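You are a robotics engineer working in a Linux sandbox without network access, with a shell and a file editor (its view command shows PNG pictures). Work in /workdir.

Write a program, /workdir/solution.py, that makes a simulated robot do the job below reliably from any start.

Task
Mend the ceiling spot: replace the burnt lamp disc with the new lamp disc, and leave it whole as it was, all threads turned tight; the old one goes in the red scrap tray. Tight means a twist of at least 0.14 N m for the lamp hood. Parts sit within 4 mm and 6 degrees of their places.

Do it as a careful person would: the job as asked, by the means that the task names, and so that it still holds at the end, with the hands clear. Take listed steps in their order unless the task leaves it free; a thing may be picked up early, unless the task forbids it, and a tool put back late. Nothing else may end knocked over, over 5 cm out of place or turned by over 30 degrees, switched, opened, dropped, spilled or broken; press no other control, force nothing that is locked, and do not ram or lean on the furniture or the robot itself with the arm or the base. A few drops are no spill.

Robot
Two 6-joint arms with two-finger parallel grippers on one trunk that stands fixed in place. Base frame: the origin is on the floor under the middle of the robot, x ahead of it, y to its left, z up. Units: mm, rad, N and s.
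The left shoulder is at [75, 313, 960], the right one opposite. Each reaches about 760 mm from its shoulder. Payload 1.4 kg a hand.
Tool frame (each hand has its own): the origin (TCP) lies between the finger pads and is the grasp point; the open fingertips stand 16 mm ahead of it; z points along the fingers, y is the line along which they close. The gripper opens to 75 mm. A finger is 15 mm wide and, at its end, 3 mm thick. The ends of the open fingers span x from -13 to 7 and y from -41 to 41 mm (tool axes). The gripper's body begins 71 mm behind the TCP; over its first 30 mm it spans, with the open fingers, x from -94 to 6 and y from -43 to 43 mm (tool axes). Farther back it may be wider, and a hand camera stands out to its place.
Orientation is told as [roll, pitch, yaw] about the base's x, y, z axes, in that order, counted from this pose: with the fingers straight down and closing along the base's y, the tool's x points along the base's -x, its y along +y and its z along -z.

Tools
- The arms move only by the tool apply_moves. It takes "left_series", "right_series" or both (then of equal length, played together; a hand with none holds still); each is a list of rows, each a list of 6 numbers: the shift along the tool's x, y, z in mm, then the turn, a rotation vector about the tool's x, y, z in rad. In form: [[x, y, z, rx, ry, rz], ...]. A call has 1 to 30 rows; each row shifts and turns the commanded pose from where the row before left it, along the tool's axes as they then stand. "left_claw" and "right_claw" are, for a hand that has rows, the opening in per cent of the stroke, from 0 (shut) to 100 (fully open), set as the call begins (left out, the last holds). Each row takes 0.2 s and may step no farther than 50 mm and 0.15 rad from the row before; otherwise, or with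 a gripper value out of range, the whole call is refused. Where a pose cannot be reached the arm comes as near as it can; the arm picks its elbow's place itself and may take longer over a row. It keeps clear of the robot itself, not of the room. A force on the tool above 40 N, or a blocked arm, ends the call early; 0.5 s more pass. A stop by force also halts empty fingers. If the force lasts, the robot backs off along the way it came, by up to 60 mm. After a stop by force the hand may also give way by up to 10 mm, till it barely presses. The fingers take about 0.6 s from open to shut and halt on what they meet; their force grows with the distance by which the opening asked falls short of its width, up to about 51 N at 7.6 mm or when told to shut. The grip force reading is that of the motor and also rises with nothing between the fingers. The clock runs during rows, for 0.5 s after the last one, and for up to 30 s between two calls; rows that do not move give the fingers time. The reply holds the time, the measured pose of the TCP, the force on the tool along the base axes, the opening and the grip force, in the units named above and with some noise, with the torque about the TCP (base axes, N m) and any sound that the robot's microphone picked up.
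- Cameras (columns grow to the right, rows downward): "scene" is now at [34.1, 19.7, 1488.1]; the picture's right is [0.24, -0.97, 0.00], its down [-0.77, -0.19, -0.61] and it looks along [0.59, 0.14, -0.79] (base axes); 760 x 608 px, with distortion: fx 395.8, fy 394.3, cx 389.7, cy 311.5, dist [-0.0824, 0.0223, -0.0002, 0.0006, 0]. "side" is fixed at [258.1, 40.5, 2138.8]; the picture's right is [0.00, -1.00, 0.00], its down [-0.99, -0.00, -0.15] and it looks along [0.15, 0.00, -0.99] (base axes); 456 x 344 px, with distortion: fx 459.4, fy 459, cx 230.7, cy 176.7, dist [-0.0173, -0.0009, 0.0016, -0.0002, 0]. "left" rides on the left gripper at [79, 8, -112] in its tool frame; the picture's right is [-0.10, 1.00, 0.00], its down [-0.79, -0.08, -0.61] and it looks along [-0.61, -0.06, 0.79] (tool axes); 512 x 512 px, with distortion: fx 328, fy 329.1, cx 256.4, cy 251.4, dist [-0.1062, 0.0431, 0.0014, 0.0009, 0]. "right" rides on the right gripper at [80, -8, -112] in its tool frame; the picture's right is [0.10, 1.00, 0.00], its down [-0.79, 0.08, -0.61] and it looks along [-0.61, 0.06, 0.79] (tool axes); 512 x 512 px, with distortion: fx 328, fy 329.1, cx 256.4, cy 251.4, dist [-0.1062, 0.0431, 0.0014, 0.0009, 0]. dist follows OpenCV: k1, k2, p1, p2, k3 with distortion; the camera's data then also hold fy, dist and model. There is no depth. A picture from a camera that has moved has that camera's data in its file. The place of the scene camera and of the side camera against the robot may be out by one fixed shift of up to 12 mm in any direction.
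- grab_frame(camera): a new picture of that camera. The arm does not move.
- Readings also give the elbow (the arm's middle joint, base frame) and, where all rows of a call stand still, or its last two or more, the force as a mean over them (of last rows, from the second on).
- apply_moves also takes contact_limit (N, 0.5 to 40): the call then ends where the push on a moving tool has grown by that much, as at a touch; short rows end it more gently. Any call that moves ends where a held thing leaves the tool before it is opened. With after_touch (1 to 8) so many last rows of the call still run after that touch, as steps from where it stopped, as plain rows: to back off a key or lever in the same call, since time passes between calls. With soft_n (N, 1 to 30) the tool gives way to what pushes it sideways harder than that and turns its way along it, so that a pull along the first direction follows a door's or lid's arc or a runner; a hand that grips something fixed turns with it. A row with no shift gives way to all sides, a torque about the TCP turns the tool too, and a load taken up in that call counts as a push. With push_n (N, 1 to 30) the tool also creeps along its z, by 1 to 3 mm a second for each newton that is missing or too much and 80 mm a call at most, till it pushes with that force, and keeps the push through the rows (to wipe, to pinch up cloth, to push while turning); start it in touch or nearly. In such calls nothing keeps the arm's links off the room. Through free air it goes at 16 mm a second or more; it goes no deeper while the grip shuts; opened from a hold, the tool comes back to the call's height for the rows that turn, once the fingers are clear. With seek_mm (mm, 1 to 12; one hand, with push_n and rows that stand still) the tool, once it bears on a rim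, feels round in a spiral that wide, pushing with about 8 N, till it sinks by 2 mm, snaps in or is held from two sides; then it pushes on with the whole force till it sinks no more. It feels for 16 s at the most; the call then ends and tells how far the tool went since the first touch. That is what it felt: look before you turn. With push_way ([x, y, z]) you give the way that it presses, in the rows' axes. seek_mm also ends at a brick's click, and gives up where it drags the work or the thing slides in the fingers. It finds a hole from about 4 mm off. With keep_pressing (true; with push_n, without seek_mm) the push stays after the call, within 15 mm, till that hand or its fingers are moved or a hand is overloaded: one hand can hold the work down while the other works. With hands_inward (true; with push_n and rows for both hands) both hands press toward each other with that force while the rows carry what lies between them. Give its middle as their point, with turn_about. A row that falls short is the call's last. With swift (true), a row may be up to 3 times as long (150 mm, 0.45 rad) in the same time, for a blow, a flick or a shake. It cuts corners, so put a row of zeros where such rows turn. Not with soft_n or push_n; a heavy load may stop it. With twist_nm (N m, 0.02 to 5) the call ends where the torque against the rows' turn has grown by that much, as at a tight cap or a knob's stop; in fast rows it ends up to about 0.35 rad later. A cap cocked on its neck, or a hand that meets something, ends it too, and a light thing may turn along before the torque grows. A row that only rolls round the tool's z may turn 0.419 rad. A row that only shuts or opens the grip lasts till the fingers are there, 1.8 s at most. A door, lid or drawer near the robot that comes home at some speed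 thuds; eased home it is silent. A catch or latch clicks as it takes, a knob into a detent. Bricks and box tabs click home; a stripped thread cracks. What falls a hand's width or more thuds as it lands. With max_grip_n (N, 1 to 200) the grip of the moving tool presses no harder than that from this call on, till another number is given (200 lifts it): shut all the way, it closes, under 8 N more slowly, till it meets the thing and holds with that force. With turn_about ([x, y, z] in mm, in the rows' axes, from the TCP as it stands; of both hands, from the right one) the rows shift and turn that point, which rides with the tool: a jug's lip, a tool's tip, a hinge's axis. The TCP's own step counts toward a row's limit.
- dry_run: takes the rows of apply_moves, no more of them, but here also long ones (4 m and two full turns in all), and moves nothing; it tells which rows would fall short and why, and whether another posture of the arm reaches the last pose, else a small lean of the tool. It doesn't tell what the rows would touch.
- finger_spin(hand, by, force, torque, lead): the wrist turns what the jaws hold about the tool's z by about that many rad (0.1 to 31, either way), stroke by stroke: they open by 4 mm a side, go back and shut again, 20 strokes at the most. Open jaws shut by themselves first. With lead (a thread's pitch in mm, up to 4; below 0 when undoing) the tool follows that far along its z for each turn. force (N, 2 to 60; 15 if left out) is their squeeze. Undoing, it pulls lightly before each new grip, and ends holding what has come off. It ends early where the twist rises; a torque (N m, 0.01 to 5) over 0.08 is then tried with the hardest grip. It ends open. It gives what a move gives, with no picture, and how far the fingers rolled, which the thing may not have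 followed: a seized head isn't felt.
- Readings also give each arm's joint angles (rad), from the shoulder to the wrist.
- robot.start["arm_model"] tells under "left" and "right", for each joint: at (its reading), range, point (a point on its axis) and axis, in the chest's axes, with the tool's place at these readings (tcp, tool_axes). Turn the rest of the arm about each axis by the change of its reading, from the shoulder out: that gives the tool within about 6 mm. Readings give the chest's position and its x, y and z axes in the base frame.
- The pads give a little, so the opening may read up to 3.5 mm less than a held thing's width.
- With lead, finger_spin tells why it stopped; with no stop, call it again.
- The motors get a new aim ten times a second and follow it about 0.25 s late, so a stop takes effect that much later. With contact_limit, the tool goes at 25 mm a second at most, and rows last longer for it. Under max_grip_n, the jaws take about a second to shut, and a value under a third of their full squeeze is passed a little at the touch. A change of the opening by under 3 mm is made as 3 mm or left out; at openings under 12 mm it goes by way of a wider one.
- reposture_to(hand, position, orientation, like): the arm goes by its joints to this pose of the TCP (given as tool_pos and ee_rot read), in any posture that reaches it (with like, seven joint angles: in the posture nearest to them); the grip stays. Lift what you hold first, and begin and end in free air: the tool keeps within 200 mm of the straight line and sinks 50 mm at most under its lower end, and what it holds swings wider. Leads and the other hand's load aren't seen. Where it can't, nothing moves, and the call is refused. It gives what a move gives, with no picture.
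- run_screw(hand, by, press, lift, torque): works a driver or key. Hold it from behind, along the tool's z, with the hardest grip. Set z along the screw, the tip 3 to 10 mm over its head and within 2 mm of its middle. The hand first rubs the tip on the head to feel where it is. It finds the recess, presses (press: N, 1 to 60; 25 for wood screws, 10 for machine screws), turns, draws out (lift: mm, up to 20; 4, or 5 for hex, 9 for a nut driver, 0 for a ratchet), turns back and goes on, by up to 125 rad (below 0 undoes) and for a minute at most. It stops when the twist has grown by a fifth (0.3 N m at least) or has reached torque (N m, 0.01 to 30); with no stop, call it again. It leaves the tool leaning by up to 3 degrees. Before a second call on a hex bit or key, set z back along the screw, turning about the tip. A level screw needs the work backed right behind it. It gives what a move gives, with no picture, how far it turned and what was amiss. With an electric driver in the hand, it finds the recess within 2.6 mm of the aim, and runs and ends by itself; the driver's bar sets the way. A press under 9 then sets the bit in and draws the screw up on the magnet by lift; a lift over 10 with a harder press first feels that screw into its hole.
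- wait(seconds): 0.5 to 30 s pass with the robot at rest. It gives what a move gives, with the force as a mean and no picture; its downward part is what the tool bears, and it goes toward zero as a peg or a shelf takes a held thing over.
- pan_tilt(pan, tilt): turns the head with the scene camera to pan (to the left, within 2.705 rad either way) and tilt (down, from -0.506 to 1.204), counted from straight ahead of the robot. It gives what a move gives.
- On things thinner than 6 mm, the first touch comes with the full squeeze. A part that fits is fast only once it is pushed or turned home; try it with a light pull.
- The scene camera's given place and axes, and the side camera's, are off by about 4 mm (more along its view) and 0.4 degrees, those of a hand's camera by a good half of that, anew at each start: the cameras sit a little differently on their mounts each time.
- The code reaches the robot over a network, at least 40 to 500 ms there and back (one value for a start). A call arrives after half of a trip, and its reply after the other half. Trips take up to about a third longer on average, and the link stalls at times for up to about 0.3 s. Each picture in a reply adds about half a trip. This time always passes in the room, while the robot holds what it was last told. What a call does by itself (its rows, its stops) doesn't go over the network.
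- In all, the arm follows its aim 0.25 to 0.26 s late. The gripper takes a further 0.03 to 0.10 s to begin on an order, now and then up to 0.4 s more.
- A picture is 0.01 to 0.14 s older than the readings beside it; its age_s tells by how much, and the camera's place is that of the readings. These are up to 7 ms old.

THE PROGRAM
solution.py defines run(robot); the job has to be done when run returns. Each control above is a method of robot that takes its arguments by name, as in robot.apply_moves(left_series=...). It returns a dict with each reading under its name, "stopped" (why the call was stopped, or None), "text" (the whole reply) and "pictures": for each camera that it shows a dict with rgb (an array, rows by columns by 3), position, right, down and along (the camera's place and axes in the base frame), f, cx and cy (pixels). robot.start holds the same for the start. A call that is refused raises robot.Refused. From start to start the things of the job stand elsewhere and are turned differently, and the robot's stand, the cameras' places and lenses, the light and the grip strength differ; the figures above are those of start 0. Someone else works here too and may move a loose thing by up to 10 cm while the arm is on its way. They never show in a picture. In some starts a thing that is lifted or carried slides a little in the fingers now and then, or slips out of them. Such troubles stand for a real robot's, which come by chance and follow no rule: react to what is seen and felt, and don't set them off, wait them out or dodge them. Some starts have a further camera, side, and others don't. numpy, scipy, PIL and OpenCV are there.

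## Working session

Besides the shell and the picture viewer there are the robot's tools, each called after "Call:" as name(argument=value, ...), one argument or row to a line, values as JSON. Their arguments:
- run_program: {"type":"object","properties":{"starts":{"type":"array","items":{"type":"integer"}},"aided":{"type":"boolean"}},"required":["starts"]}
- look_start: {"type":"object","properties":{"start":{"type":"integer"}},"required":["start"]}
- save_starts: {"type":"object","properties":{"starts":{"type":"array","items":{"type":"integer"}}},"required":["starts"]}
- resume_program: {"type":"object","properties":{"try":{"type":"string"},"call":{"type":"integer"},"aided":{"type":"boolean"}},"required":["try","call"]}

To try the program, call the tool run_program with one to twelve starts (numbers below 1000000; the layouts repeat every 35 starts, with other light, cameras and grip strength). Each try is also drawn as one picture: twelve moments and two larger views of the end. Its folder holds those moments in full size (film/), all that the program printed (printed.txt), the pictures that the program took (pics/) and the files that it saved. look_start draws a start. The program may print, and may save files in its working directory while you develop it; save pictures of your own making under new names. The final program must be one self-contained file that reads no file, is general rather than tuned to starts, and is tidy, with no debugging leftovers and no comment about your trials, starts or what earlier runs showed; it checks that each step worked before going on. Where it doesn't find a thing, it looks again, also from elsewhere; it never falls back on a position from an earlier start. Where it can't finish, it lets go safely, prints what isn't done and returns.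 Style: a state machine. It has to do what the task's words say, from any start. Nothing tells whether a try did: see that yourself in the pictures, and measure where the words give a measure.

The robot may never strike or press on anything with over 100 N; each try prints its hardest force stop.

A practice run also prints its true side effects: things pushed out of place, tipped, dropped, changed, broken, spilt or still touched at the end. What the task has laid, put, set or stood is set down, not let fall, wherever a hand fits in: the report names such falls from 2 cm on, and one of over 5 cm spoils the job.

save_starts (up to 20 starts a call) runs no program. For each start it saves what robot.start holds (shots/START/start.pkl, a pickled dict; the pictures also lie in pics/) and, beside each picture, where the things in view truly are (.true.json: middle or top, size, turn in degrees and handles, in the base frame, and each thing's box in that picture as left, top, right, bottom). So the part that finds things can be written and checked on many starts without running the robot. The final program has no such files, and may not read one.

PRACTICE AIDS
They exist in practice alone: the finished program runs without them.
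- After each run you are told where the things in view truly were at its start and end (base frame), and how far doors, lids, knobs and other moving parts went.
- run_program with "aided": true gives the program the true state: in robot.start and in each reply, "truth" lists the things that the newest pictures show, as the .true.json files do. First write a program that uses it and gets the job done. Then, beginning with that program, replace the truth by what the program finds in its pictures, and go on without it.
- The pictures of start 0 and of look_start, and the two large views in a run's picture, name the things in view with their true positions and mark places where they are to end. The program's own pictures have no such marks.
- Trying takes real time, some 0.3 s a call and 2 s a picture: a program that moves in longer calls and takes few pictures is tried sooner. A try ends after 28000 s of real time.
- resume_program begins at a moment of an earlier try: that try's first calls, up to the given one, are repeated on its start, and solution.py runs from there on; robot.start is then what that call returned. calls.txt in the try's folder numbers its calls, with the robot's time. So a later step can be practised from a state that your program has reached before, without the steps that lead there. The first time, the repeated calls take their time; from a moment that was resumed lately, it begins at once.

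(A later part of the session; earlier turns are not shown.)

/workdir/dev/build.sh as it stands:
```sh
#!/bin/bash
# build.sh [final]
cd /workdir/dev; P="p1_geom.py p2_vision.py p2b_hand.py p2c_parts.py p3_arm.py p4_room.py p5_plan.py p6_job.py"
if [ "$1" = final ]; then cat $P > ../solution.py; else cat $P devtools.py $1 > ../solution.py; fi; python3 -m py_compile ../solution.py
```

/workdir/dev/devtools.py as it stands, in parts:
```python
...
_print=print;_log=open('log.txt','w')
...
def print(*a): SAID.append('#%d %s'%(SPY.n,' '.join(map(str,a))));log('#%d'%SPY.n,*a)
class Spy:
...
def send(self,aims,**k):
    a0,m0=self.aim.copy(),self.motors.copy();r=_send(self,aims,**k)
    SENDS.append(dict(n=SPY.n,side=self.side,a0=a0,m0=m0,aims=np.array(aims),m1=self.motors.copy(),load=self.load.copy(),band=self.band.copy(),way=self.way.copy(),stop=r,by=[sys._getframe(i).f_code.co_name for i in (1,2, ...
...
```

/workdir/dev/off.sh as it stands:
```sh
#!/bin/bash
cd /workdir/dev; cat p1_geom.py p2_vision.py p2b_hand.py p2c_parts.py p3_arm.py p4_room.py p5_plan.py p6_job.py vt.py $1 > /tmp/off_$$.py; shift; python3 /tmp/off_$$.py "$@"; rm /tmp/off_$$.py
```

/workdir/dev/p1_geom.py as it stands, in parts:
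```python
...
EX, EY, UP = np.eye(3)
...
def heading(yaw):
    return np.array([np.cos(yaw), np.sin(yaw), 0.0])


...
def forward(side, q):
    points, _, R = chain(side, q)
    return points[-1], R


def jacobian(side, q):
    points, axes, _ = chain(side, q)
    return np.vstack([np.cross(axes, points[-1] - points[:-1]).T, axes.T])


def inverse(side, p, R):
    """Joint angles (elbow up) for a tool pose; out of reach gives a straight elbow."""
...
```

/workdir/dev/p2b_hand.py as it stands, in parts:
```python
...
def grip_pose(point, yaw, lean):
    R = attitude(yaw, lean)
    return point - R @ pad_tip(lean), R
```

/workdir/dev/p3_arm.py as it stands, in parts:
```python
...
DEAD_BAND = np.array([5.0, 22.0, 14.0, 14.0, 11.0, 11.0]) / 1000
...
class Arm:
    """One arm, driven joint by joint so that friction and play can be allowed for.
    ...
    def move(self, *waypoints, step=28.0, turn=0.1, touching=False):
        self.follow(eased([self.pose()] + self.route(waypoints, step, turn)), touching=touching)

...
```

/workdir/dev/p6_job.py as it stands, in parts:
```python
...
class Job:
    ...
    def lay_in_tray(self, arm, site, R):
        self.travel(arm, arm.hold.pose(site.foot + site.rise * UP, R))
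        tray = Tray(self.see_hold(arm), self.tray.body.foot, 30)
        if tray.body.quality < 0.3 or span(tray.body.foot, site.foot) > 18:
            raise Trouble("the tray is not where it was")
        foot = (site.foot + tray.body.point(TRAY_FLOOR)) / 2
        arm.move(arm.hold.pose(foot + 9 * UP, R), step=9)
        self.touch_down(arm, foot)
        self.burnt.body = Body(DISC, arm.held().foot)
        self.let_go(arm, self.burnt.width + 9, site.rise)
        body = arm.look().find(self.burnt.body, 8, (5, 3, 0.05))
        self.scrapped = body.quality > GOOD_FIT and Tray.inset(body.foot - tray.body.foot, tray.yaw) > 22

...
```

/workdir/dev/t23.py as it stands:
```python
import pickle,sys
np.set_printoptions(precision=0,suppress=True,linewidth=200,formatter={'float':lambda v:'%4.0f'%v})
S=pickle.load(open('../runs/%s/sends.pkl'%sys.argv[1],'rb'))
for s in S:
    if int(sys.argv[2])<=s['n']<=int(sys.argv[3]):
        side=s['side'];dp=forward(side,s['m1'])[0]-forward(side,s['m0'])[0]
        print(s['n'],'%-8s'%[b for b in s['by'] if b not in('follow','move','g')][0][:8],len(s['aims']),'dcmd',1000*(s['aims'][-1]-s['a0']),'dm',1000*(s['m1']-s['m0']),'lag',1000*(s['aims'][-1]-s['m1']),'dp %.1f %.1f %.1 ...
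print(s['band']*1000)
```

Call:
run_program(
  starts=[0,30,2,3],
  aided=true,
)

```text
start 0: the program ran to its end; ended at 336 s after 180 calls; force stops 0; side effects: none; picture: runs/025_start0/film.png
truly, at the start (base frame, mm): spot lamp base middle [477.0, 114.0, 769.0], turned 31.0 degrees; new lamp disc middle [326.0, 23.0, 749.0], turned 172.0 degrees; frosted lens middle [477.0, 114.0, 830.0], turned 31.0 degrees; louvre middle [477.0, 114.0, 841.0], turned 31.0 degrees; lamp hood middle [477.0, 114.0, 817.0], turned 31.0 degrees; red scrap tray top [544.0, -148.0, 744.0], turned -45.0 degrees; press top middle [163.0, 530.0, 750.0], turned -45.0 degrees; riser pipe middle [110.0, 470.0, 770.0], turned -45.0 degrees; leaflet middle [183.0, 749.0, 873.0], turned -45.0 degrees; pump body middle [-13.0, 550.0, 769.0], turned -45.0 degrees; scrap tray middle [544.0, -148.0, 751.0], turned -45.0 degrees; leaflet middle [586.0, 344.0, 873.0], turned -52.0 degrees
truly, at the end (base frame, mm): spot lamp base middle [475.0, 113.0, 769.0], turned 33.0 degrees; new lamp disc middle [326.0, 23.0, 749.0], turned 172.0 degrees; reflector middle [478.0, -6.0, 752.0], turned 21.0 degrees; frosted lens middle [478.0, -6.0, 766.0], turned 21.0 degrees; louvre middle [478.0, -6.0, 777.0], turned 21.0 degrees; lamp hood middle [342.0, 139.0, 776.0], turned 136.0 degrees; burnt lamp disc middle [545.0, -151.0, 753.0], turned 17.0 degrees; red scrap tray top [544.0, -148.0, 744.0], turned -45.0 degrees; riser pipe middle [110.0, 470.0, 770.0], turned -45.0 degrees; press top middle [163.0, 530.0, 750.0], turned -45.0 degrees; leaflet middle [586.0, 344.0, 873.0], turned -52.0 degrees; pump body middle [-13.0, 550.0, 769.0], turned -45.0 degrees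; leaflet middle [183.0, 749.0, 873.0], turned -45.0 degrees; scrap tray middle [544.0, -148.0, 751.0], turned -45.0 degrees
)
        ~~~~^^^^^
  File "solution.py", line 1494, in run
    Job(robot).run()
    ~~~~~~~~~~~~~~^^
  File "solution.py", line 957, in run
    state = state()
  File "solution.py", line 1557, in g
    return f(self)
  File "solution.py", line 969, in survey
    self.missing = {"spot", "tray", *self.loose_parts()}
                                     ~~~~~~~~~~~~~~~~^^
  File "solution.py", line 1128, in loose_parts
    away = self.mounted + [arm.hold.part for arm in self.arms if arm.hold] + [self.burnt] * self.scrapped
                                                                             ~~~~~~~~~~~~~^~~~~~~~~~~~~~~
TypeError: can't multiply sequence by non-int of type 'numpy.bool'

#180 end clock 336 pics 58 cpu 14

start 30: the program ran to its end; ended at 310 s after 147 calls; force stops 0; side effects: none; picture: runs/025_start30/film.png
truly, at the start (base frame, mm): spot lamp base middle [517.0, -108.0, 769.0], turned -81.0 degrees; new lamp disc middle [291.0, 271.0, 749.0], turned -130.0 degrees; frosted lens middle [517.0, -108.0, 830.0], turned -81.0 degrees; louvre middle [517.0, -108.0, 841.0], turned -81.0 degrees; lamp hood middle [517.0, -108.0, 817.0], turned -81.0 degrees; red scrap tray top [376.0, 67.0, 744.0], turned 56.0 degrees; scrap tray middle [376.0, 67.0, 751.0], turned 56.0 degrees; leaflet middle [594.0, 238.0, 873.0], turned -35.0 degrees
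truly, at the end (base frame, mm): spot lamp base middle [516.0, -110.0, 769.0], turned -80.0 degrees; new lamp disc middle [291.0, 271.0, 749.0], turned -130.0 degrees; reflector middle [399.0, -87.0, 752.0], turned -70.0 degrees; frosted lens middle [399.0, -87.0, 766.0], turned -71.0 degrees; louvre middle [399.0, -87.0, 777.0], turned -71.0 degrees; lamp hood middle [577.0, -241.0, 776.0], turned 8.0 degrees; burnt lamp disc middle [381.0, 65.0, 753.0], turned -87.0 degrees; red scrap tray top [376.0, 67.0, 744.0], turned 56.0 degrees; press top middle [162.0, 530.0, 750.0], turned -45.0 degrees; pump body middle [-13.0, 550.0, 769.0], turned -45.0 degrees; leaflet middle [183.0, 749.0, 873.0], turned -45.0 degrees; leaflet middle [594.0, 238.0, 873.0], turned -35.0 degrees; scrap tray middle [376.0, 67.0, 751.0], turned 56.0 degrees
)
        ~~~~^^^^^
  File "solution.py", line 1494, in run
    Job(robot).run()
    ~~~~~~~~~~~~~~^^
  File "solution.py", line 957, in run
    state = state()
  File "solution.py", line 1557, in g
    return f(self)
  File "solution.py", line 969, in survey
    self.missing = {"spot", "tray", *self.loose_parts()}
                                     ~~~~~~~~~~~~~~~~^^
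  File "solution.py", line 1128, in loose_parts
    away = self.mounted + [arm.hold.part for arm in self.arms if arm.hold] + [self.burnt] * self.scrapped
                                                                             ~~~~~~~~~~~~~^~~~~~~~~~~~~~~
TypeError: can't multiply sequence by non-int of type 'numpy.bool'

#147 end clock 310 pics 45 cpu 11

start 2: the program ran to its end; ended at 337 s after 155 calls; force stops 0; side effects: none; picture: runs/025_start2/film.png
truly, at the start (base frame, mm): spot lamp base middle [437.0, -9.0, 769.0], turned -53.0 degrees; new lamp disc middle [433.0, 181.0, 749.0], turned -98.0 degrees; frosted lens middle [437.0, -9.0, 830.0], turned -53.0 degrees; louvre middle [437.0, -9.0, 841.0], turned -53.0 degrees; lamp hood middle [437.0, -9.0, 817.0], turned -53.0 degrees; red scrap tray top [583.0, 75.0, 744.0], turned 90.0 degrees; spout middle [170.0, 379.0, 754.0], turned -5.0 degrees; scrap tray middle [583.0, 75.0, 751.0], turned 90.0 degrees
truly, at the end (base frame, mm): spot lamp base middle [440.0, -8.0, 769.0], turned -52.0 degrees; new lamp disc middle [433.0, 181.0, 749.0], turned -98.0 degrees; reflector middle [328.0, 220.0, 752.0], turned -29.0 degrees; frosted lens middle [328.0, 220.0, 766.0], turned -29.0 degrees; louvre middle [328.0, 220.0, 777.0], turned -29.0 degrees; lamp hood middle [342.0, 81.0, 776.0], turned 49.0 degrees; burnt lamp disc middle [582.0, 72.0, 753.0], turned -36.0 degrees; red scrap tray top [583.0, 75.0, 744.0], turned 90.0 degrees; riser pipe middle [180.0, 470.0, 770.0], turned -45.0 degrees; spout middle [170.0, 379.0, 754.0], turned -5.0 degrees; press top middle [233.0, 530.0, 750.0], turned -45.0 degrees; leaflet middle [254.0, 749.0, 873.0], turned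 -45.0 degrees
)
        ~~~~^^^^^
  File "solution.py", line 1494, in run
    Job(robot).run()
    ~~~~~~~~~~~~~~^^
  File "solution.py", line 957, in run
    state = state()
  File "solution.py", line 1557, in g
    return f(self)
  File "solution.py", line 969, in survey
    self.missing = {"spot", "tray", *self.loose_parts()}
                                     ~~~~~~~~~~~~~~~~^^
  File "solution.py", line 1128, in loose_parts
    away = self.mounted + [arm.hold.part for arm in self.arms if arm.hold] + [self.burnt] * self.scrapped
                                                                             ~~~~~~~~~~~~~^~~~~~~~~~~~~~~
TypeError: can't multiply sequence by non-int of type 'numpy.bool'

#155 end clock 337 pics 47 cpu 12

start 3: the program ran to its end; ended at 333 s after 170 calls; force stops 0; side effects: spot burnt was dropped, not set down; picture: runs/025_start3/film.png
truly, at the start (base frame, mm): spot lamp base middle [494.0, 135.0, 769.0], turned -108.0 degrees; new lamp disc middle [263.0, 152.0, 749.0], turned -41.0 degrees; frosted lens middle [494.0, 135.0, 830.0], turned -108.0 degrees; louvre middle [494.0, 135.0, 841.0], turned -108.0 degrees; lamp hood middle [494.0, 135.0, 817.0], turned -108.0 degrees; red scrap tray top [509.0, -113.0, 744.0], turned -45.0 degrees; riser pipe middle [74.0, 506.0, 770.0], turned -45.0 degrees; press top middle [127.0, 566.0, 750.0], turned -45.0 degrees; scrap tray middle [509.0, -113.0, 751.0], turned -45.0 degrees; leaflet middle [147.0, 784.0, 873.0], turned -45.0 degrees; pump body middle [-49.0, 586.0, 769.0], turned -45.0 degrees; leaflet middle [568.0, 346.0, 873.0], turned -45.0 degrees
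truly, at the end (base frame, mm): spot lamp base middle [495.0, 135.0, 769.0], turned -104.0 degrees; new lamp disc middle [263.0, 152.0, 749.0], turned -41.0 degrees; reflector middle [440.0, 28.0, 752.0], turned -119.0 degrees; frosted lens middle [440.0, 28.0, 766.0], turned -119.0 degrees; louvre middle [440.0, 28.0, 777.0], turned -118.0 degrees; lamp hood middle [376.0, 195.0, 776.0], turned 3.0 degrees; burnt lamp disc middle [329.0, 41.0, 749.0], turned -116.0 degrees; red scrap tray top [509.0, -113.0, 744.0], turned -45.0 degrees; riser pipe middle [74.0, 506.0, 770.0], turned -45.0 degrees; press top middle [127.0, 566.0, 750.0], turned -45.0 degrees; leaflet middle [568.0, 346.0, 873.0], turned -45.0 degrees; scrap tray middle [509.0, -113.0, 751.0], turned -45.0 degrees; pump body middle [-49.0, 586.0, 769.0], turned -45.0 degrees; leaflet middle [147.0, 784.0, 873.0], turned -45.0 degrees
#140 Trouble in take_off: the left arm was stopped: stopped in row 7 (left hand): the held thing left the tool; the commanded pose
#146 Trouble in scrap: no arm can carry the burnt disc
#148 Trouble in scrap: no arm can carry the burnt disc
... 10 more
#170 Trouble in scrap: no arm can carry the burnt disc
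#170 Not done: the burnt disc is not in the tray; the new disc is not in place; the reflector with lens and louvre is not in place
#170 end clock 332 pics 56 cpu 22
```

```bash
cd /workdir; awk '/== take_off 1[23]/,/== scrap 148/' runs/025_start3/log.txt | cut -c1-260 | tail -50; grep -h "glide\|touch_down" runs/025_start{0,30,2}/log.txt | cut -c1-100 | head -70
```

```text
== take_off 128 t=276
  carry 128 (burnt dis base[494. 134. 798.] tray[ 514. -111.  750.]) -> (1.23 left 0.68 -0.17 -0.14 tray[ 514. -111.  750.]) 
      find 130 see_base r22 B[494.7 136.5 745.9] ax[-0.2 -0.1] q0.81 d [ 0.6  2.8 -0.4]
      find 132 see_base r8 B[494.  134.4 746.1] ax[-0.3 -0.1] q0.79 d [-0.7 -2.  -0.1]
    glide 133  -> None approach z61.6 miss r0.9 t-0.1 z1.0
      find 134 see_base r8 B[493.8 133.9 746.1] ax[-0.3 -0. ] q0.80 d [-0.2 -0.5 -0.2]
    claw 135 (0) -> None gap 45.5
    T 136 burnt disc 495 135 801 y-105 t0
      find 136 see_base r5 B[493.7 133.8 746.1] ax[-0.3  0.1] q0.82 d [-0.1 -0.1 -0.2]
    T 138 burnt disc 496 135 812 y-105 t0
      find 138 see_hold r10 B[496.7 133.2 807.9] ax[-2.1  0.5] q0.87 d [ 2.2 -0.3 -0.6]
    see_hold 138  ->  [ 5.7  -0.21 20.08] [-61.52  -0.02 -78.84] gap 45.4
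      find 138 pick r8 B[493.6 134.3 745.8] ax[-0.5 -0. ] q0.84 d [-0.1  0.6 -4.5]
  ! 140 apply_moves ['stopped in row 7 (left hand): the held thing left the tool; the commanded pose is now the measured one']
#140 Trouble in take_off: the left arm was stopped: stopped in row 7 (left hand): the held thing left the tool; the commanded pose is now the measured one
== recover 140 t=294
    claw 142 (75.00) -> None gap 74.6
== survey 143 t=299
    T 146 burnt disc 329 41 749 y-116 t0
      find 146 find_spot r22 B[494.3 134.1 746. ] ax[0.1 0. ] q0.90 d [ 0.6  0.4 -0.3]
      find 146 find_things r10 B[377.  192.  745.7] ax[-0. -0.] q0.81 d [-0.5 -0.1 -0.6]
      find 146 find_things r10 B[439.7  27.4 746.1] ax[-0. -0.] q0.86 d [-0.1 -0.3 -0.2]
      find 146 find_things r10 B[264.6 149.1 746.2] ax[0. 0.] q0.62 d [-0.6 -0.3 -0.1]
      find 146 find_things r10 B[460.3  73.6 746.6] ax[0. 0.] q0.22 d [2.6 3.3 0.3]
      search 146 ( [430.    60.   746.28] 430 ) -> B[668.6 208.3 747.3] ax[0. 0.] q0.76 
      tray__init__ 146  -> None B[ 513.3 -112.2  746.3] ax[0. 0.] q1.00 yaw -45
== scrap 146 t=304
  carry 146 TROUBLE no arm can carry the burnt disc
#146 Trouble in scrap: no arm can carry the burnt disc
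== recover 146 t=304
== survey 146 t=304
      find 148 find_spot r22 B[493.9 133.7 745.9] ax[0.1 0. ] q0.89 d [ 0.2 -0.1 -0.3]
      find 148 find_things r10 B[377.1 191.8 745.7] ax[-0.  0.] q0.81 d [ 0.1 -0.2 -0.5]
      find 148 find_things r10 B[439.7  27.5 746.1] ax[-0. -0.] q0.87 d [ 0.   0.1 -0.2]
      find 148 find_things r10 B[264.6 149.1 746.2] ax[0. 0.] q0.60 d [ 0.1 -0.  -0.1]
      find 148 find_things r10 B[670.4 208.5 746.5] ax[-0. -0.] q0.77 d [1.7 0.3 0.2]
      tray__init__ 148  -> None B[ 513.5 -112.4  746.3] ax[0. 0.] q1.00 yaw -45
== scrap 148 t=307
    glide 30  -> None approach z84.2 miss r-1.3 t0.2 z-2.2
    glide 33  -> None approach z84.6 miss r-1.7 t0.9 z-2.6
    glide 36  -> None approach z84.4 miss r-1.9 t0.6 z-1.7
    glide 40  -> None grip_hood z83.8 miss r1.3 t-0.4 z0.0
    glide 99  -> None approach z89.0 miss r-0.8 t-0.1 z-2.1
    glide 102  -> None approach z88.9 miss r0.8 t-0.4 z1.1
    glide 112  -> None touch_down z0.5 miss r-1.9 t-0.0 z2.4
  touch_down 112  -> None [-1.68  0.86 -0.14] F[-1.1  0.9  5.8]
    glide 122  -> None approach z73.4 miss r1.4 t-0.3 z0.5
    glide 132  -> None touch_down z0.5 miss r0.2 t-0.0 z4.3
  touch_down 132  -> None [ 0.13 -0.14  1.77] F[-1.6  0.8  3.9]
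    glide 154  -> None approach z59.0 miss r-2.7 t-1.3 z-5.7
    glide 157  -> None approach z58.8 miss r1.8 t-0.8 z4.1
    glide 160  -> None approach z59.2 miss r1.5 t0.1 z3.8
    glide 162  -> None approach z58.2 miss r-1.2 t0.2 z-5.3
    glide 165  -> None approach z59.6 miss r1.2 t0.5 z0.9
    glide 175  -> None touch_down z4.5 miss r0.6 t0.5 z-0.3
    glide 176  -> None touch_down z1.0 miss r1.8 t0.4 z2.8
  touch_down 176  -> None [ 1.57  0.92 -3.16] F[-0.2  0.4  3. ]
    glide 30  -> None approach z83.7 miss r0.2 t-0.3 z0.8
    glide 34  -> None grip_hood z82.6 miss r0.8 t0.4 z-1.8
    glide 93  -> None approach z87.7 miss r-0.5 t-0.8 z-0.7
    glide 103  -> None touch_down z-0.3 miss r0.5 t0.0 z2.5
  touch_down 103  -> None [ 0.49  0.06 -0.01] F[-1.   0.1  3. ]
    glide 113  -> None approach z72.1 miss r-0.5 t-1.2 z-1.3
    glide 123  -> None touch_down z-0.3 miss r2.0 t0.1 z3.0
  touch_down 123  -> None [1.68 1.13 0.5 ] F[-0.2 -1.   2.5]
    glide 133  -> None approach z57.8 miss r1.0 t-0.8 z0.5
    glide 143  -> None touch_down z3.7 miss r-1.1 t-1.8 z3.5
  touch_down 143  -> None [ 0.62 -1.96  0.97] F[-1.3 -1.5  4.2]
    glide 30  -> None approach z83.5 miss r-0.3 t0.1 z0.3
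    glide 34  -> None grip_hood z83.2 miss r-2.7 t-1.3 z-7.0
    glide 36  -> None grip_hood z83.4 miss r2.0 t0.1 z3.4
    glide 94  -> None approach z87.8 miss r-1.2 t1.1 z-0.9
    glide 104  -> None touch_down z-0.3 miss r-1.2 t0.9 z2.2
  touch_down 104  -> None [-0.37  1.4  -0.31] F[-1.6 -0.3  4.8]
    glide 114  -> None approach z72.7 miss r0.4 t2.1 z1.6
    glide 117  -> None approach z72.5 miss r0.8 t1.2 z2.0
    glide 120  -> None approach z72.6 miss r-2.0 t0.9 z-0.4
    glide 130  -> None touch_down z-0.3 miss r0.4 t-0.4 z2.5
  touch_down 130  -> None [ 0.23 -0.53  0.04] F[-0.8  1.4  6.4]
    glide 140  -> None approach z57.5 miss r-1.0 t1.1 z-0.2
    glide 150  -> None touch_down z3.7 miss r-0.9 t-2.1 z0.5
    glide 151  -> None touch_down z0.2 miss r0.6 t-1.7 z3.7
  touch_down 151  -> None [-0.14 -1.85 -2.35] F[-0.1 -0.9  4.2]
```

View /workdir/runs/025_start3/film.png

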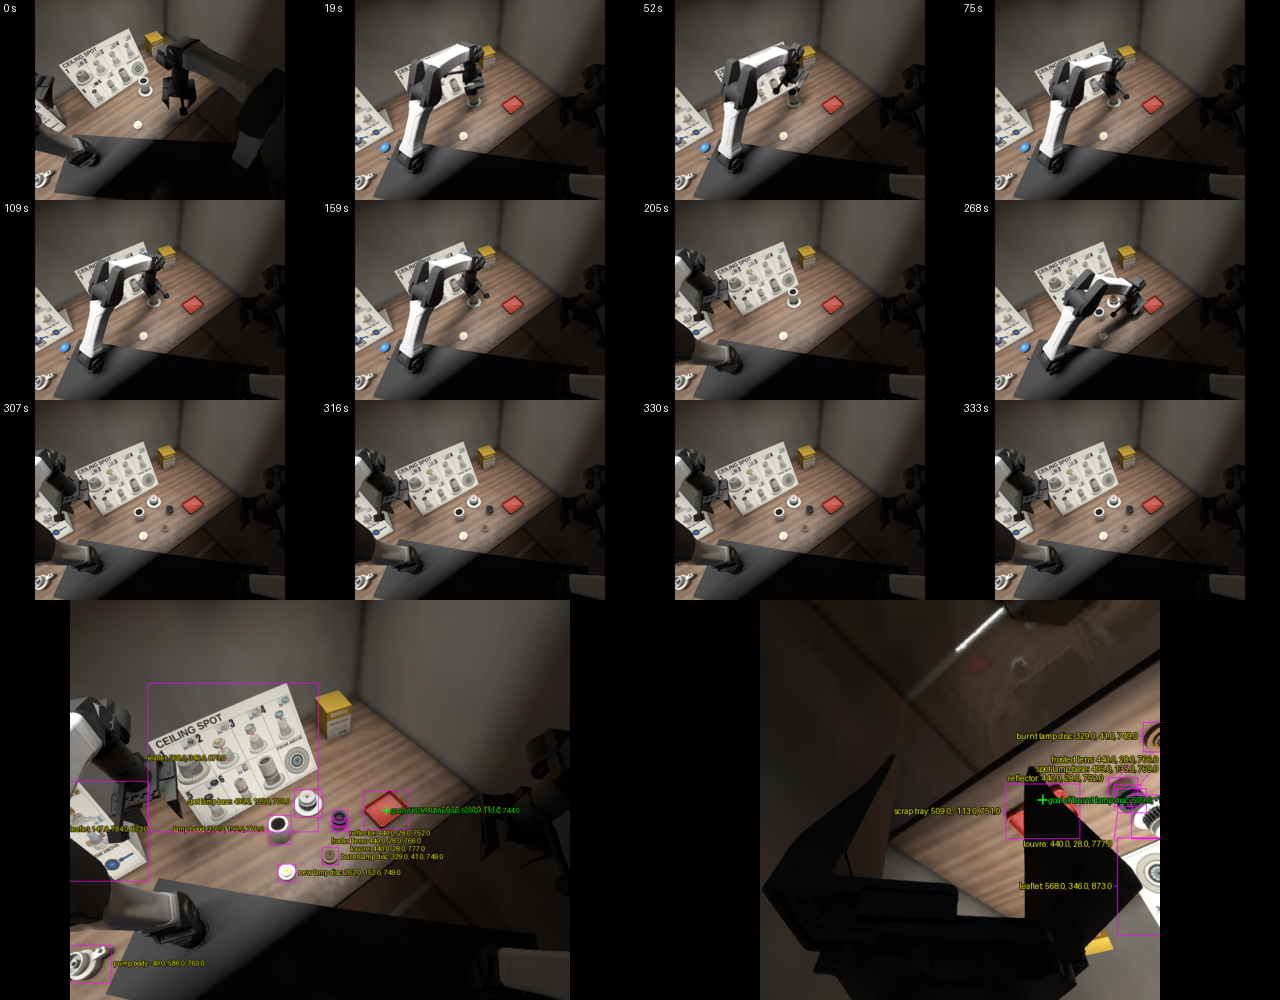

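```bash
cd /workdir/dev; ./off.sh t23.py 025_start0 149 177;  ./off.sh t23.py 025_start0 26 42; ./off.sh t23.py 025_start2 29 37
```

```text
150 travel   14 dcmd [ 224    8  266 -543  449  972] dm [ 223    9  230 -507  430  949] lag [  -3   19   20  -19    9   13] dp -24.6 93.2 -51.1
152 approach 5 dcmd [ -22   29   57  -87  -32   -0] dm [ -19   32   44  -79  -13    4] lag [   0   16   32  -26   -8    8] dp 7.8 -4.8 -25.5
154 glide    5 dcmd [  14    8   25  -31    0    0] dm [   8    2   59  -59   -0    1] lag [   5   24  -11    6   -7    7] dp -6.2 0.6 -15.6
156 rise     4 dcmd [   0  -61  -45   58    0    0] dm [   0   -6  -25   35    0    2] lag [   3  -32  -10   13   -7    5] dp -0.0 0.1 8.1
157 glide    4 dcmd [   1   71  -35   17    0    0] dm [   0   27  -61   39    0   -1] lag [   4   18   11   -6   -7    6] dp 3.2 3.5 1.8
159 rise     4 dcmd [   0  -58  -27   37    0    0] dm [  -0  -10   -3   24    1    1] lag [   4  -27  -32   22   -8    5] dp -2.1 -2.5 4.4
160 glide    5 dcmd [   0   70   31  -44    0   -0] dm [   0   11   -0  -20   -4   -0] lag [   4   32   10   -7   -4    5] dp 1.4 2.8 -4.1
162 glide    3 dcmd [   0   -8   34  -32    0    0] dm [   0    5   30  -26    1    1] lag [   4   14   14  -12   -5    4] dp -2.4 -2.3 -10.7
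164 rise     4 dcmd [   0  -54  -48   60    0    0] dm [  -1   -6  -27   38   -0   -1] lag [   4  -34   -7    8   -4    5] dp 0.2 -0.3 8.9
165 glide    4 dcmd [   0   78  -36   18    0    0] dm [   0   25  -46   24   -1   -1] lag [   4   19   -2    7   -4    6] dp 2.5 3.0 -0.9
167 claw     1 dcmd [   0    0    0    0    0    0] dm [   1    2   -4    3    2    1] lag [   3   19   -6    9   -6    5] dp -0.0 0.2 -0.0
169 pick     4 dcmd [   0  -57  -28   36    0   -0] dm [  -1   -8   -8   15   -2    1] lag [   4  -30  -26   30   -5    5] dp 0.2 -0.3 5.8
171 pick     5 dcmd [   0   -5  -20   27    0   -0] dm [  -0   -5  -10   28   -1   -2] lag [   4  -29  -29   21   -4    6] dp -2.2 -2.1 3.8
172 travel   17 dcmd [-532 -237  626 -327 -123 -231] dm [-531 -294  595 -294 -123 -213] lag [   3   28   11  -17   -4  -11] dp 81.1 -270.9 -12.3
174 lay_in_t 8 dcmd [  19   60   52 -108   31    0] dm [  18   61   51 -105   14   -0] lag [  -1   24   15  -18    7  -11] dp -5.8 5.3 -36.3
175 glide    6 dcmd [ -12   27    3  -29    0    0] dm [  -5   28    4  -35    2   -1] lag [  -6   23   14  -10    4  -10] dp 2.1 -2.5 -11.9
176 glide    3 dcmd [   1    6    5  -12    0    0] dm [  -1    2   -0   -6   -3   -1] lag [  -3   27   19  -19    8   -8] dp 1.1 0.1 -0.3
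177 claw     1 dcmd [   0    0    0    0    0    0] dm [   1   -1    3   -3    3    2] lag [  -4   27   16  -16    4  -10] dp -0.3 0.1 -0.3
[   2   24   14   15   11   11]
26 travel   19 dcmd [-863  837 -621 -415   -5    1] dm [-859  821 -615 -391  -14   -1] lag [  -1   26  -23   -6   13   12] dp 224.7 -265.8 -107.2
28 approach 9 dcmd [  18   41  148 -149    6    0] dm [  10   47  110 -145    5    1] lag [   4   17   22  -20    8    7] dp 0.4 3.9 -47.0
30 glide    5 dcmd [ -17   12   12  -22    0    0] dm [  -6   14   13  -20    4    1] lag [  -7   18   17  -19    3    6] dp -2.2 -2.6 -9.2
32 rise     4 dcmd [   0  -57  -56   67    0    0] dm [  -3  -12  -38   43    0    1] lag [  -4  -26   -2    8    2    5] dp 2.0 -2.4 14.2
33 glide    5 dcmd [  16   61   54  -64    0    0] dm [  10   15   32  -36    1    1] lag [   2   19   12  -15    1    4] dp -0.9 5.3 -14.2
35 rise     4 dcmd [   0  -57  -50   64    0    0] dm [   0   -6  -20   36    1    0] lag [   2  -32  -16   13    0    4] dp -1.4 0.5 7.4
36 glide    4 dcmd [ -14   79   10  -29    0    0] dm [  -6   16   -2  -13   -1   -1] lag [  -6   30   -4   -1    2    5] dp 0.7 -3.1 -6.3
38 swing_to 14 dcmd [  20   39  -95  225  253 1301] dm [  12   47  -82  208  248 1297] lag [   2   18  -17   16    6    9] dp 4.1 3.2 -2.1
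40 glide    3 dcmd [ -19  -49  -12   13    0    0] dm [ -11   -3  -14   10    2    3] lag [  -4  -25  -13   18    3    6] dp -0.1 -5.8 4.5
42 claw     1 dcmd [   0    0    0    0    0    0] dm [  -0   -0   -0    5    1    1] lag [  -4  -25  -14   11    2    5] dp -1.0 0.1 0.2
[   2   24   14   15   11   11]
30 glide    5 dcmd [   0    8   25  -31    0    0] dm [   1    4   29  -33   -1   -2] lag [  -4   22   14  -14   16    7] dp -0.3 0.8 -9.1
32 swing_to 14 dcmd [  21   79 -185  291  251 1292] dm [  15   88 -173  276  253 1292] lag [   2   13    3    2   14    6] dp 6.9 2.9 0.7
34 glide    3 dcmd [ -21  -48   42  -32    0    0] dm [ -14   -3   32  -22   -0    1] lag [  -2  -26   -4    2   12    4] dp -6.6 -3.2 -6.9
36 glide    5 dcmd [  19   16  -72   50    0    0] dm [  10   -0  -44   30   -1   -0] lag [   5  -10  -20   23   13    5] dp 6.7 0.8 11.1
37 claw     1 dcmd [   0    0    0    0    0    0] dm [   1   -0   -4    8    2   -0] lag [   4  -10  -12    7   11    5] dp -0.8 0.6 1.0
[   4   23   12   13   12    5]
```

```bash
cd /workdir/dev; sed -i 's/self.scrapped = body.quality > GOOD_FIT and Tray.inset(body.foot - tray.body.foot, tray.yaw) > 22/self.scrapped = bool(body.quality > GOOD_FIT and Tray.inset(body.foot - tray.body.foot, tray.yaw) > 22)/' p6_job.py
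cat > e1.py <<'EOF'
def run(robot):
    np.set_printoptions(precision=0,suppress=True,linewidth=200,formatter={'float':lambda v:'%4.0f'%v})
    global SPY
    SPY=Spy(robot);a=Arm(robot,'right')
    a.move(grip_pose(np.array([470,100,900.]),0.78,0.55))
    def show(t):_print(t,1000*(a.aim-a.motors)[1:4],end=' | ')
    _print('q',a.motors*1000)
    for dz in(-12,-12,12,12,-12,-6,-6,-3,-3):
        p,R=forward('right',a.aim);a.send([inverse('right',p+UP*dz*k/3,R) for k in(1,2,3)]);show('dz %3d'%dz)
        for n in(1,1,3,8):
            a.send([a.aim]*n);show(n)
        _print()
    r=robot.dry_run(right_series=[[0,0,3,0,0,0]]*3);_print(r['text'][:400])
EOF
./build.sh e1.py
```

```text
(no output)
```

Call:
run_program(
  starts=[0],
  aided=true,
)

```text
start 0: the program ran to its end; ended at 62 s after 47 calls; force stops 0; side effects: none; picture: runs/026_start0/film.png
truly, at the start (base frame, mm): spot lamp base middle [477.0, 114.0, 769.0], turned 31.0 degrees; new lamp disc middle [326.0, 23.0, 749.0], turned 172.0 degrees; frosted lens middle [477.0, 114.0, 830.0], turned 31.0 degrees; louvre middle [477.0, 114.0, 841.0], turned 31.0 degrees; lamp hood middle [477.0, 114.0, 817.0], turned 31.0 degrees; red scrap tray top [544.0, -148.0, 744.0], turned -45.0 degrees; press top middle [163.0, 530.0, 750.0], turned -45.0 degrees; riser pipe middle [110.0, 470.0, 770.0], turned -45.0 degrees; leaflet middle [183.0, 749.0, 873.0], turned -45.0 degrees; pump body middle [-13.0, 550.0, 769.0], turned -45.0 degrees; scrap tray middle [544.0, -148.0, 751.0], turned -45.0 degrees; leaflet middle [586.0, 344.0, 873.0], turned -52.0 degrees
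truly, at the end (base frame, mm): spot lamp base middle [477.0, 114.0, 769.0], turned 31.0 degrees; new lamp disc middle [326.0, 23.0, 749.0], turned 172.0 degrees; frosted lens middle [477.0, 114.0, 830.0], turned 31.0 degrees; louvre middle [477.0, 114.0, 841.0], turned 31.0 degrees; lamp hood middle [477.0, 114.0, 817.0], turned 31.0 degrees; red scrap tray top [544.0, -148.0, 744.0], turned -45.0 degrees; press top middle [163.0, 530.0, 750.0], turned -45.0 degrees; riser pipe middle [110.0, 470.0, 770.0], turned -45.0 degrees; leaflet middle [586.0, 344.0, 873.0], turned -52.0 degrees; scrap tray middle [544.0, -148.0, 751.0], turned -45.0 degrees; leaflet middle [183.0, 749.0, 873.0], turned -45.0 degrees; pump body middle [-13.0, 550.0, 769.0], turned -45.0 degrees; lamp carton middle [905.0, 71.0, 805.0], turned -55.0 degrees
q [ 768  908  819  856   -8  -10]
dz -12 [  16    2  -14] | 1 [  17    0   -8] | 1 [  18   -1   -7] | 3 [  18   -3   -5] | 8 [  15    1   -8] | 
dz -12 [  13    9  -18] | 1 [  12    6  -12] | 1 [  13    5  -12] | 3 [  10    9  -15] | 8 [  11    7  -14] | 
dz  12 [  14  -20   17] | 1 [  16  -22   13] | 1 [  16  -21   13] | 3 [  15  -20   12] | 8 [  14  -16   10] | 
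dz  12 [  21  -11   13] | 1 [  22  -15   13] | 1 [  22  -14   12] | 3 [  21  -13   12] | 8 [  21  -12   12] | 
dz -12 [  14   18  -22] | 1 [  10   25  -22] | 1 [  11   24  -22] | 3 [  12   22  -20] | 8 [  12   19  -18] | 
dz  -6 [   8   23  -25] | 1 [   9   20  -20] | 1 [   8   22  -22] | 3 [   8   20  -20] | 8 [  10   16  -18] | 
dz  -6 [   6   16  -18] | 1 [   8   13  -12] | 1 [   8   11  -11] | 3 [   8   10  -10] | 8 [   7   12  -13] | 
dz  -3 [   7   12  -13] | 1 [   6   14  -13] | 1 [   5   16  -15] | 3 [   5   14  -14] | 8 [   6   11  -12] | 
dz  -3 [   6   10  -13] | 1 [   8    5   -9] | 1 [   5   11  -14] | 3 [   5   10  -13] | 8 [   6    7  -11] | 
every row is in reach
```

```bash
cd /workdir/dev; cat > e1.py <<'EOF'
def run(robot):
    np.set_printoptions(precision=0,suppress=True,linewidth=200,formatter={'float':lambda v:'%4.0f'%v})
    global SPY
    SPY=Spy(robot);a=Arm(SPY,'right')
    a.move(grip_pose(np.array([470,100,900.]),0.78,0.55))
    def J():return np.array(SPY.last['right_joint angles'])[[1,3,4]]*1000
    _print('q',a.motors*1000,SPY.last['right_joint angles'])
    q0=a.aim.copy();j0=J();m0=a.motors.copy()
    def go(d,n):
        s=a.aim;a.send([s+(q0+np.r_[0,d,0,0]/1000-s)*k/n for k in range(1,n+1)]+[q0+np.r_[0,d,0,0]/1000]);_print(J()-j0,1000*(a.motors-m0)[1:4],end=' | ')
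    for n in(4,4,4,4,1,1,10,10):
        go([-70,-60,70],n);go([0,0,0],n);go([15,25,-40],n);_print(n)
    go([-70,-60,70],4);_print()
    for k in range(14):
        go([-70,-60+k*6+20,70],1)
        if k%4==3:_print()
    _print()
    for k in range(14):
        go([-70+40+5*k,38,70],1)
        if k%4==3:_print()
EOF
./build.sh e1.py
```

```text
(no output)
```

Call:
run_program(
  starts=[0],
  aided=true,
)

```text
start 0: the program ran to its end; ended at 79 s after 54 calls; force stops 0; side effects: none; picture: runs/027_start0/film.png
truly, at the start (base frame, mm): spot lamp base middle [477.0, 114.0, 769.0], turned 31.0 degrees; new lamp disc middle [326.0, 23.0, 749.0], turned 172.0 degrees; frosted lens middle [477.0, 114.0, 830.0], turned 31.0 degrees; louvre middle [477.0, 114.0, 841.0], turned 31.0 degrees; lamp hood middle [477.0, 114.0, 817.0], turned 31.0 degrees; red scrap tray top [544.0, -148.0, 744.0], turned -45.0 degrees; press top middle [163.0, 530.0, 750.0], turned -45.0 degrees; riser pipe middle [110.0, 470.0, 770.0], turned -45.0 degrees; leaflet middle [183.0, 749.0, 873.0], turned -45.0 degrees; pump body middle [-13.0, 550.0, 769.0], turned -45.0 degrees; scrap tray middle [544.0, -148.0, 751.0], turned -45.0 degrees; leaflet middle [586.0, 344.0, 873.0], turned -52.0 degrees
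truly, at the end (base frame, mm): spot lamp base middle [477.0, 114.0, 769.0], turned 31.0 degrees; new lamp disc middle [326.0, 23.0, 749.0], turned 172.0 degrees; frosted lens middle [477.0, 114.0, 830.0], turned 31.0 degrees; louvre middle [477.0, 114.0, 841.0], turned 31.0 degrees; lamp hood middle [477.0, 114.0, 817.0], turned 31.0 degrees; red scrap tray top [544.0, -148.0, 744.0], turned -45.0 degrees; press top middle [163.0, 530.0, 750.0], turned -45.0 degrees; riser pipe middle [110.0, 470.0, 770.0], turned -45.0 degrees; scrap tray middle [544.0, -148.0, 751.0], turned -45.0 degrees; leaflet middle [586.0, 344.0, 873.0], turned -52.0 degrees; leaflet middle [183.0, 749.0, 873.0], turned -45.0 degrees; pump body middle [-13.0, 550.0, 769.0], turned -45.0 degrees
q [ 768  908  819  856   -8  -10] [0.768, 0.908, 0.0, 0.82, 0.855, 1.564, -0.009]
[ -18  -47   40] [ -18  -47   40] | [  -4  -17   -5] [  -5  -18   -4] | [   3   18  -52] [   1   22  -55] | 4
[ -14  -54   39] [ -15  -51   36] | [  -6   -7   -7] [  -5   -7   -7] | [   5   11  -42] [   6   12  -43] | 4
[ -34  -31   30] [ -35  -29   27] | [  -2  -19   -2] [  -4  -17   -2] | [  15   -5  -38] [  15   -4  -38] | 4
[ -30  -35   30] [ -29  -35   29] | [  -7    2  -15] [  -9    4  -17] | [  22    0  -40] [  23   -1  -39] | 4
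[ -30  -40   26] [ -31  -40   24] | [   7  -12    0] [   5   -9   -1] | [  15    2  -40] [  17   -3  -37] | 1
[   1 -106   60] [   2 -107   59] | [   5  -10   -9] [   2   -6  -12] | [   8   28  -57] [   6   32  -61] | 1
[  -9  -63   46] [ -10  -63   45] | [   3   -7   -9] [   2   -3  -10] | [  22   -3  -35] [  21   -1  -37] | 10
[ -23  -43   37] [ -22  -45   38] | [  -2  -14   -7] [  -3  -12   -8] | [  14    7  -43] [  16    4  -43] | 10
[  -9  -64   44] [  -9  -66   43] | 
[  -9  -66   47] [  -7  -70   50] | [  -9  -61   49] [  -9  -61   50] | [ -16  -36   51] [ -17  -36   50] | [ -18  -35   51] [ -18  -34   50] | 
[ -20  -21   53] [ -17  -27   55] | [ -23  -10   47] [ -24  -10   47] | [ -23  -12   49] [ -22  -15   50] | [ -23    0   51] [ -26    7   45] | 
[ -25    9   47] [ -25    8   48] | [ -23    6   49] [ -23    5   50] | [ -25   20   46] [ -24   19   46] | [ -23   18   47] [ -21   13   51] | 
[ -25   26   47] [ -22   22   49] | [ -25   39   46] [ -25   40   44] | 
[ -21   40   46] [ -23   42   44] | [ -21   46   44] [ -22   47   43] | [ -21   51   40] [ -22   51   40] | [ -21   49   40] [ -21   49   41] | 
[ -20   61   37] [ -21   63   36] | [ -16   63   37] [ -18   66   36] | [ -16   61   37] [ -18   65   36] | [  -7   61   37] [  -8   65   35] | 
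[  -4   61   37] [  -5   63   36] | [  10   60   37] [  11   58   37] | [  10   56   37] [   8   60   34] | [  15   56   37] [  15   56   37] | 
[  19   61   35] [  19   62   34] | [  22   60   37] [  22   58   37] |
```

```bash
cd /workdir/dev; cat > t25.py <<'EOF'
import pickle,sys,glob
np.set_printoptions(precision=2,suppress=True,linewidth=200)
def T(side,q):
    p,R=forward(side,q);M=np.eye(4);M[:3,:3]=R;M[:3,3]=p;return M
DATA=[]
for f in sorted(sum([glob.glob('../runs/%s_*/sends.pkl'%r) for r in sys.argv[1:]],[])):
  S=pickle.load(open(f,'rb'))
  for side in('left','right'):
    L=[s for s in S if s['side']==side]
    if len(L)<15:continue
    C=T(side,L[0]['a0']);rows=[]
    for s in L:
        C=C@np.linalg.inv(T(side,s['a0']))@T(side,s['aims'][-1])
        if s['stop']:break
        A=np.vstack([s['a0'],s['aims']]);way=s['way']
        d=(A[-1]-A)*way;travel=np.array([d[np.flatnonzero(np.diff(d[:,i])>1e-7)[-1]+1 if (np.diff(d[:,i])>1e-7).any() else 0,i] for i in range(6)])
        mv=(s['m1']-s['m0'])*way
        ran=((mv>0.5*DEAD_BAND+0.002)&(travel>0.004))|(travel>2.7*DEAD_BAND)
        by=[b for b in s['by'] if b not in('follow','move','g')];touch=any(b in('touch_down','release_hood','enter') for b in by) or 'slip_on' in by and np.linalg.norm(s['F'])>99
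        pressed=np.abs(s['load']).max()>0
        last=A[-2]-A[max(-len(A),-3)]
        J=jacobian(side,s['m1']);p=forward(side,s['m1'])[0]
        rows.append(dict(lag=inverse(side,C[:3,3],C[:3,:3])-s['m1'],way=way,ran=ran&(not pressed)&(not touch)&(way!=0),pressed=pressed,last=last,J=J,Ji=np.linalg.inv(J),p=p,slow=by[0] in('glide','approach','slip_on'),dist=np.abs(s['m1']-s['m0']).max(),now=s['aims'][-1]-s['m1']-way*s['band'],q=s['m1']))
    DATA.append(rows)
def score(E):
    out=[]
    for r,e in E:
        if r['slow'] and r['ran'][2:4].all():
            d=r['J'][:3]@np.where(r['ran'],e,0);b=r['q'][0];out.append((d@heading(b),d@heading(b+np.pi/2),d[2],r['q'][2]))
    return np.array(out)
def rms(o):return np.sqrt((o[:,:3]**2).mean(0))
def kf(w=0.6,qt=0.15,qr=0.5,qp=0.5,qd=1.0,qb=0.1,sj=0.12,sv=0.15):
    E=[]
    for rows in DATA:
        x=np.r_[np.zeros(6),DEAD_BAND];P=np.diag(np.r_[[1.5]*3,[0.004]*3,0.25*DEAD_BAND]**2)
        for r in rows:
            k=min(r['dist'],1)
            P=P+np.diag(np.r_[[qt**2+qp**2*r['pressed']+qd**2*k]*3,[(qr**2+(3*qd)**2*k)*1e-6]*3,(qb*DEAD_BAND)**2*k])
            H=np.c_[r['Ji'],np.diag(r['way'])];e=r['lag']-H@x;E.append((r,e));m=r['ran']
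            if m.any():
                N=w**2*r['Ji'][:,:3]@r['Ji'][:,:3].T+np.diag((sj*DEAD_BAND)**2+(sv*r['last'])**2)
                H=H[m];K=P@H.T@np.linalg.inv(H@P@H.T+N[m][:,m]);x=x+K@e[m];P=P-K@H@P
    return score(E)
o=score([(r,r['now']) for rows in DATA for r in rows]);print('n',len(o),'as run',rms(o))
print('no learning',rms(score([(r,r['lag']-r['way']*DEAD_BAND) for rows in DATA for r in rows])))
best=dict(w=0.6,qt=0.15,qr=0.5,qp=0.5,qd=1.0,qb=0.1,sj=0.12,sv=0.15);f=lambda b:(rms(kf(**b))**2*[1,1,.4]).sum();fb=f(best);print('kf',rms(kf(**best)))
for it in range(3):
    for k in best:
        for m in(0.5,2) if it<2 else (0.7,1.4):
            b=dict(best,**{k:best[k]*m});v=f(b)
            if v<fb-1e-3:best,fb=b,v
o=kf(**best);print(best,rms(o))
for lo,hi in((0,1.0),(1.0,1.3),(1.3,1.7),(1.7,3)):
    s=o[(o[:,3]>lo)&(o[:,3]<=hi)]
    if len(s):print(lo,hi,len(s),rms(s))
EOF
./off.sh t25.py 024 025
```

```text
n 58 as run [1.28 0.99 2.54]
no learning [1.48 1.07 2.4 ]
kf [1.37 0.78 1.95]
{'w': 1.68, 'qt': 0.0375, 'qr': 0.175, 'qp': 0.0875, 'qd': 0.25, 'qb': 0.017499999999999998, 'sj': 0.48, 'sv': 0.0525} [1.01 0.57 1.56]
0 1.0 3 [0.56 0.15 1.68]
1.0 1.3 26 [1.09 0.38 1.75]
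1.3 1.7 25 [0.74 0.73 1.34]
1.7 3 4 [1.87 0.68 1.43]
```

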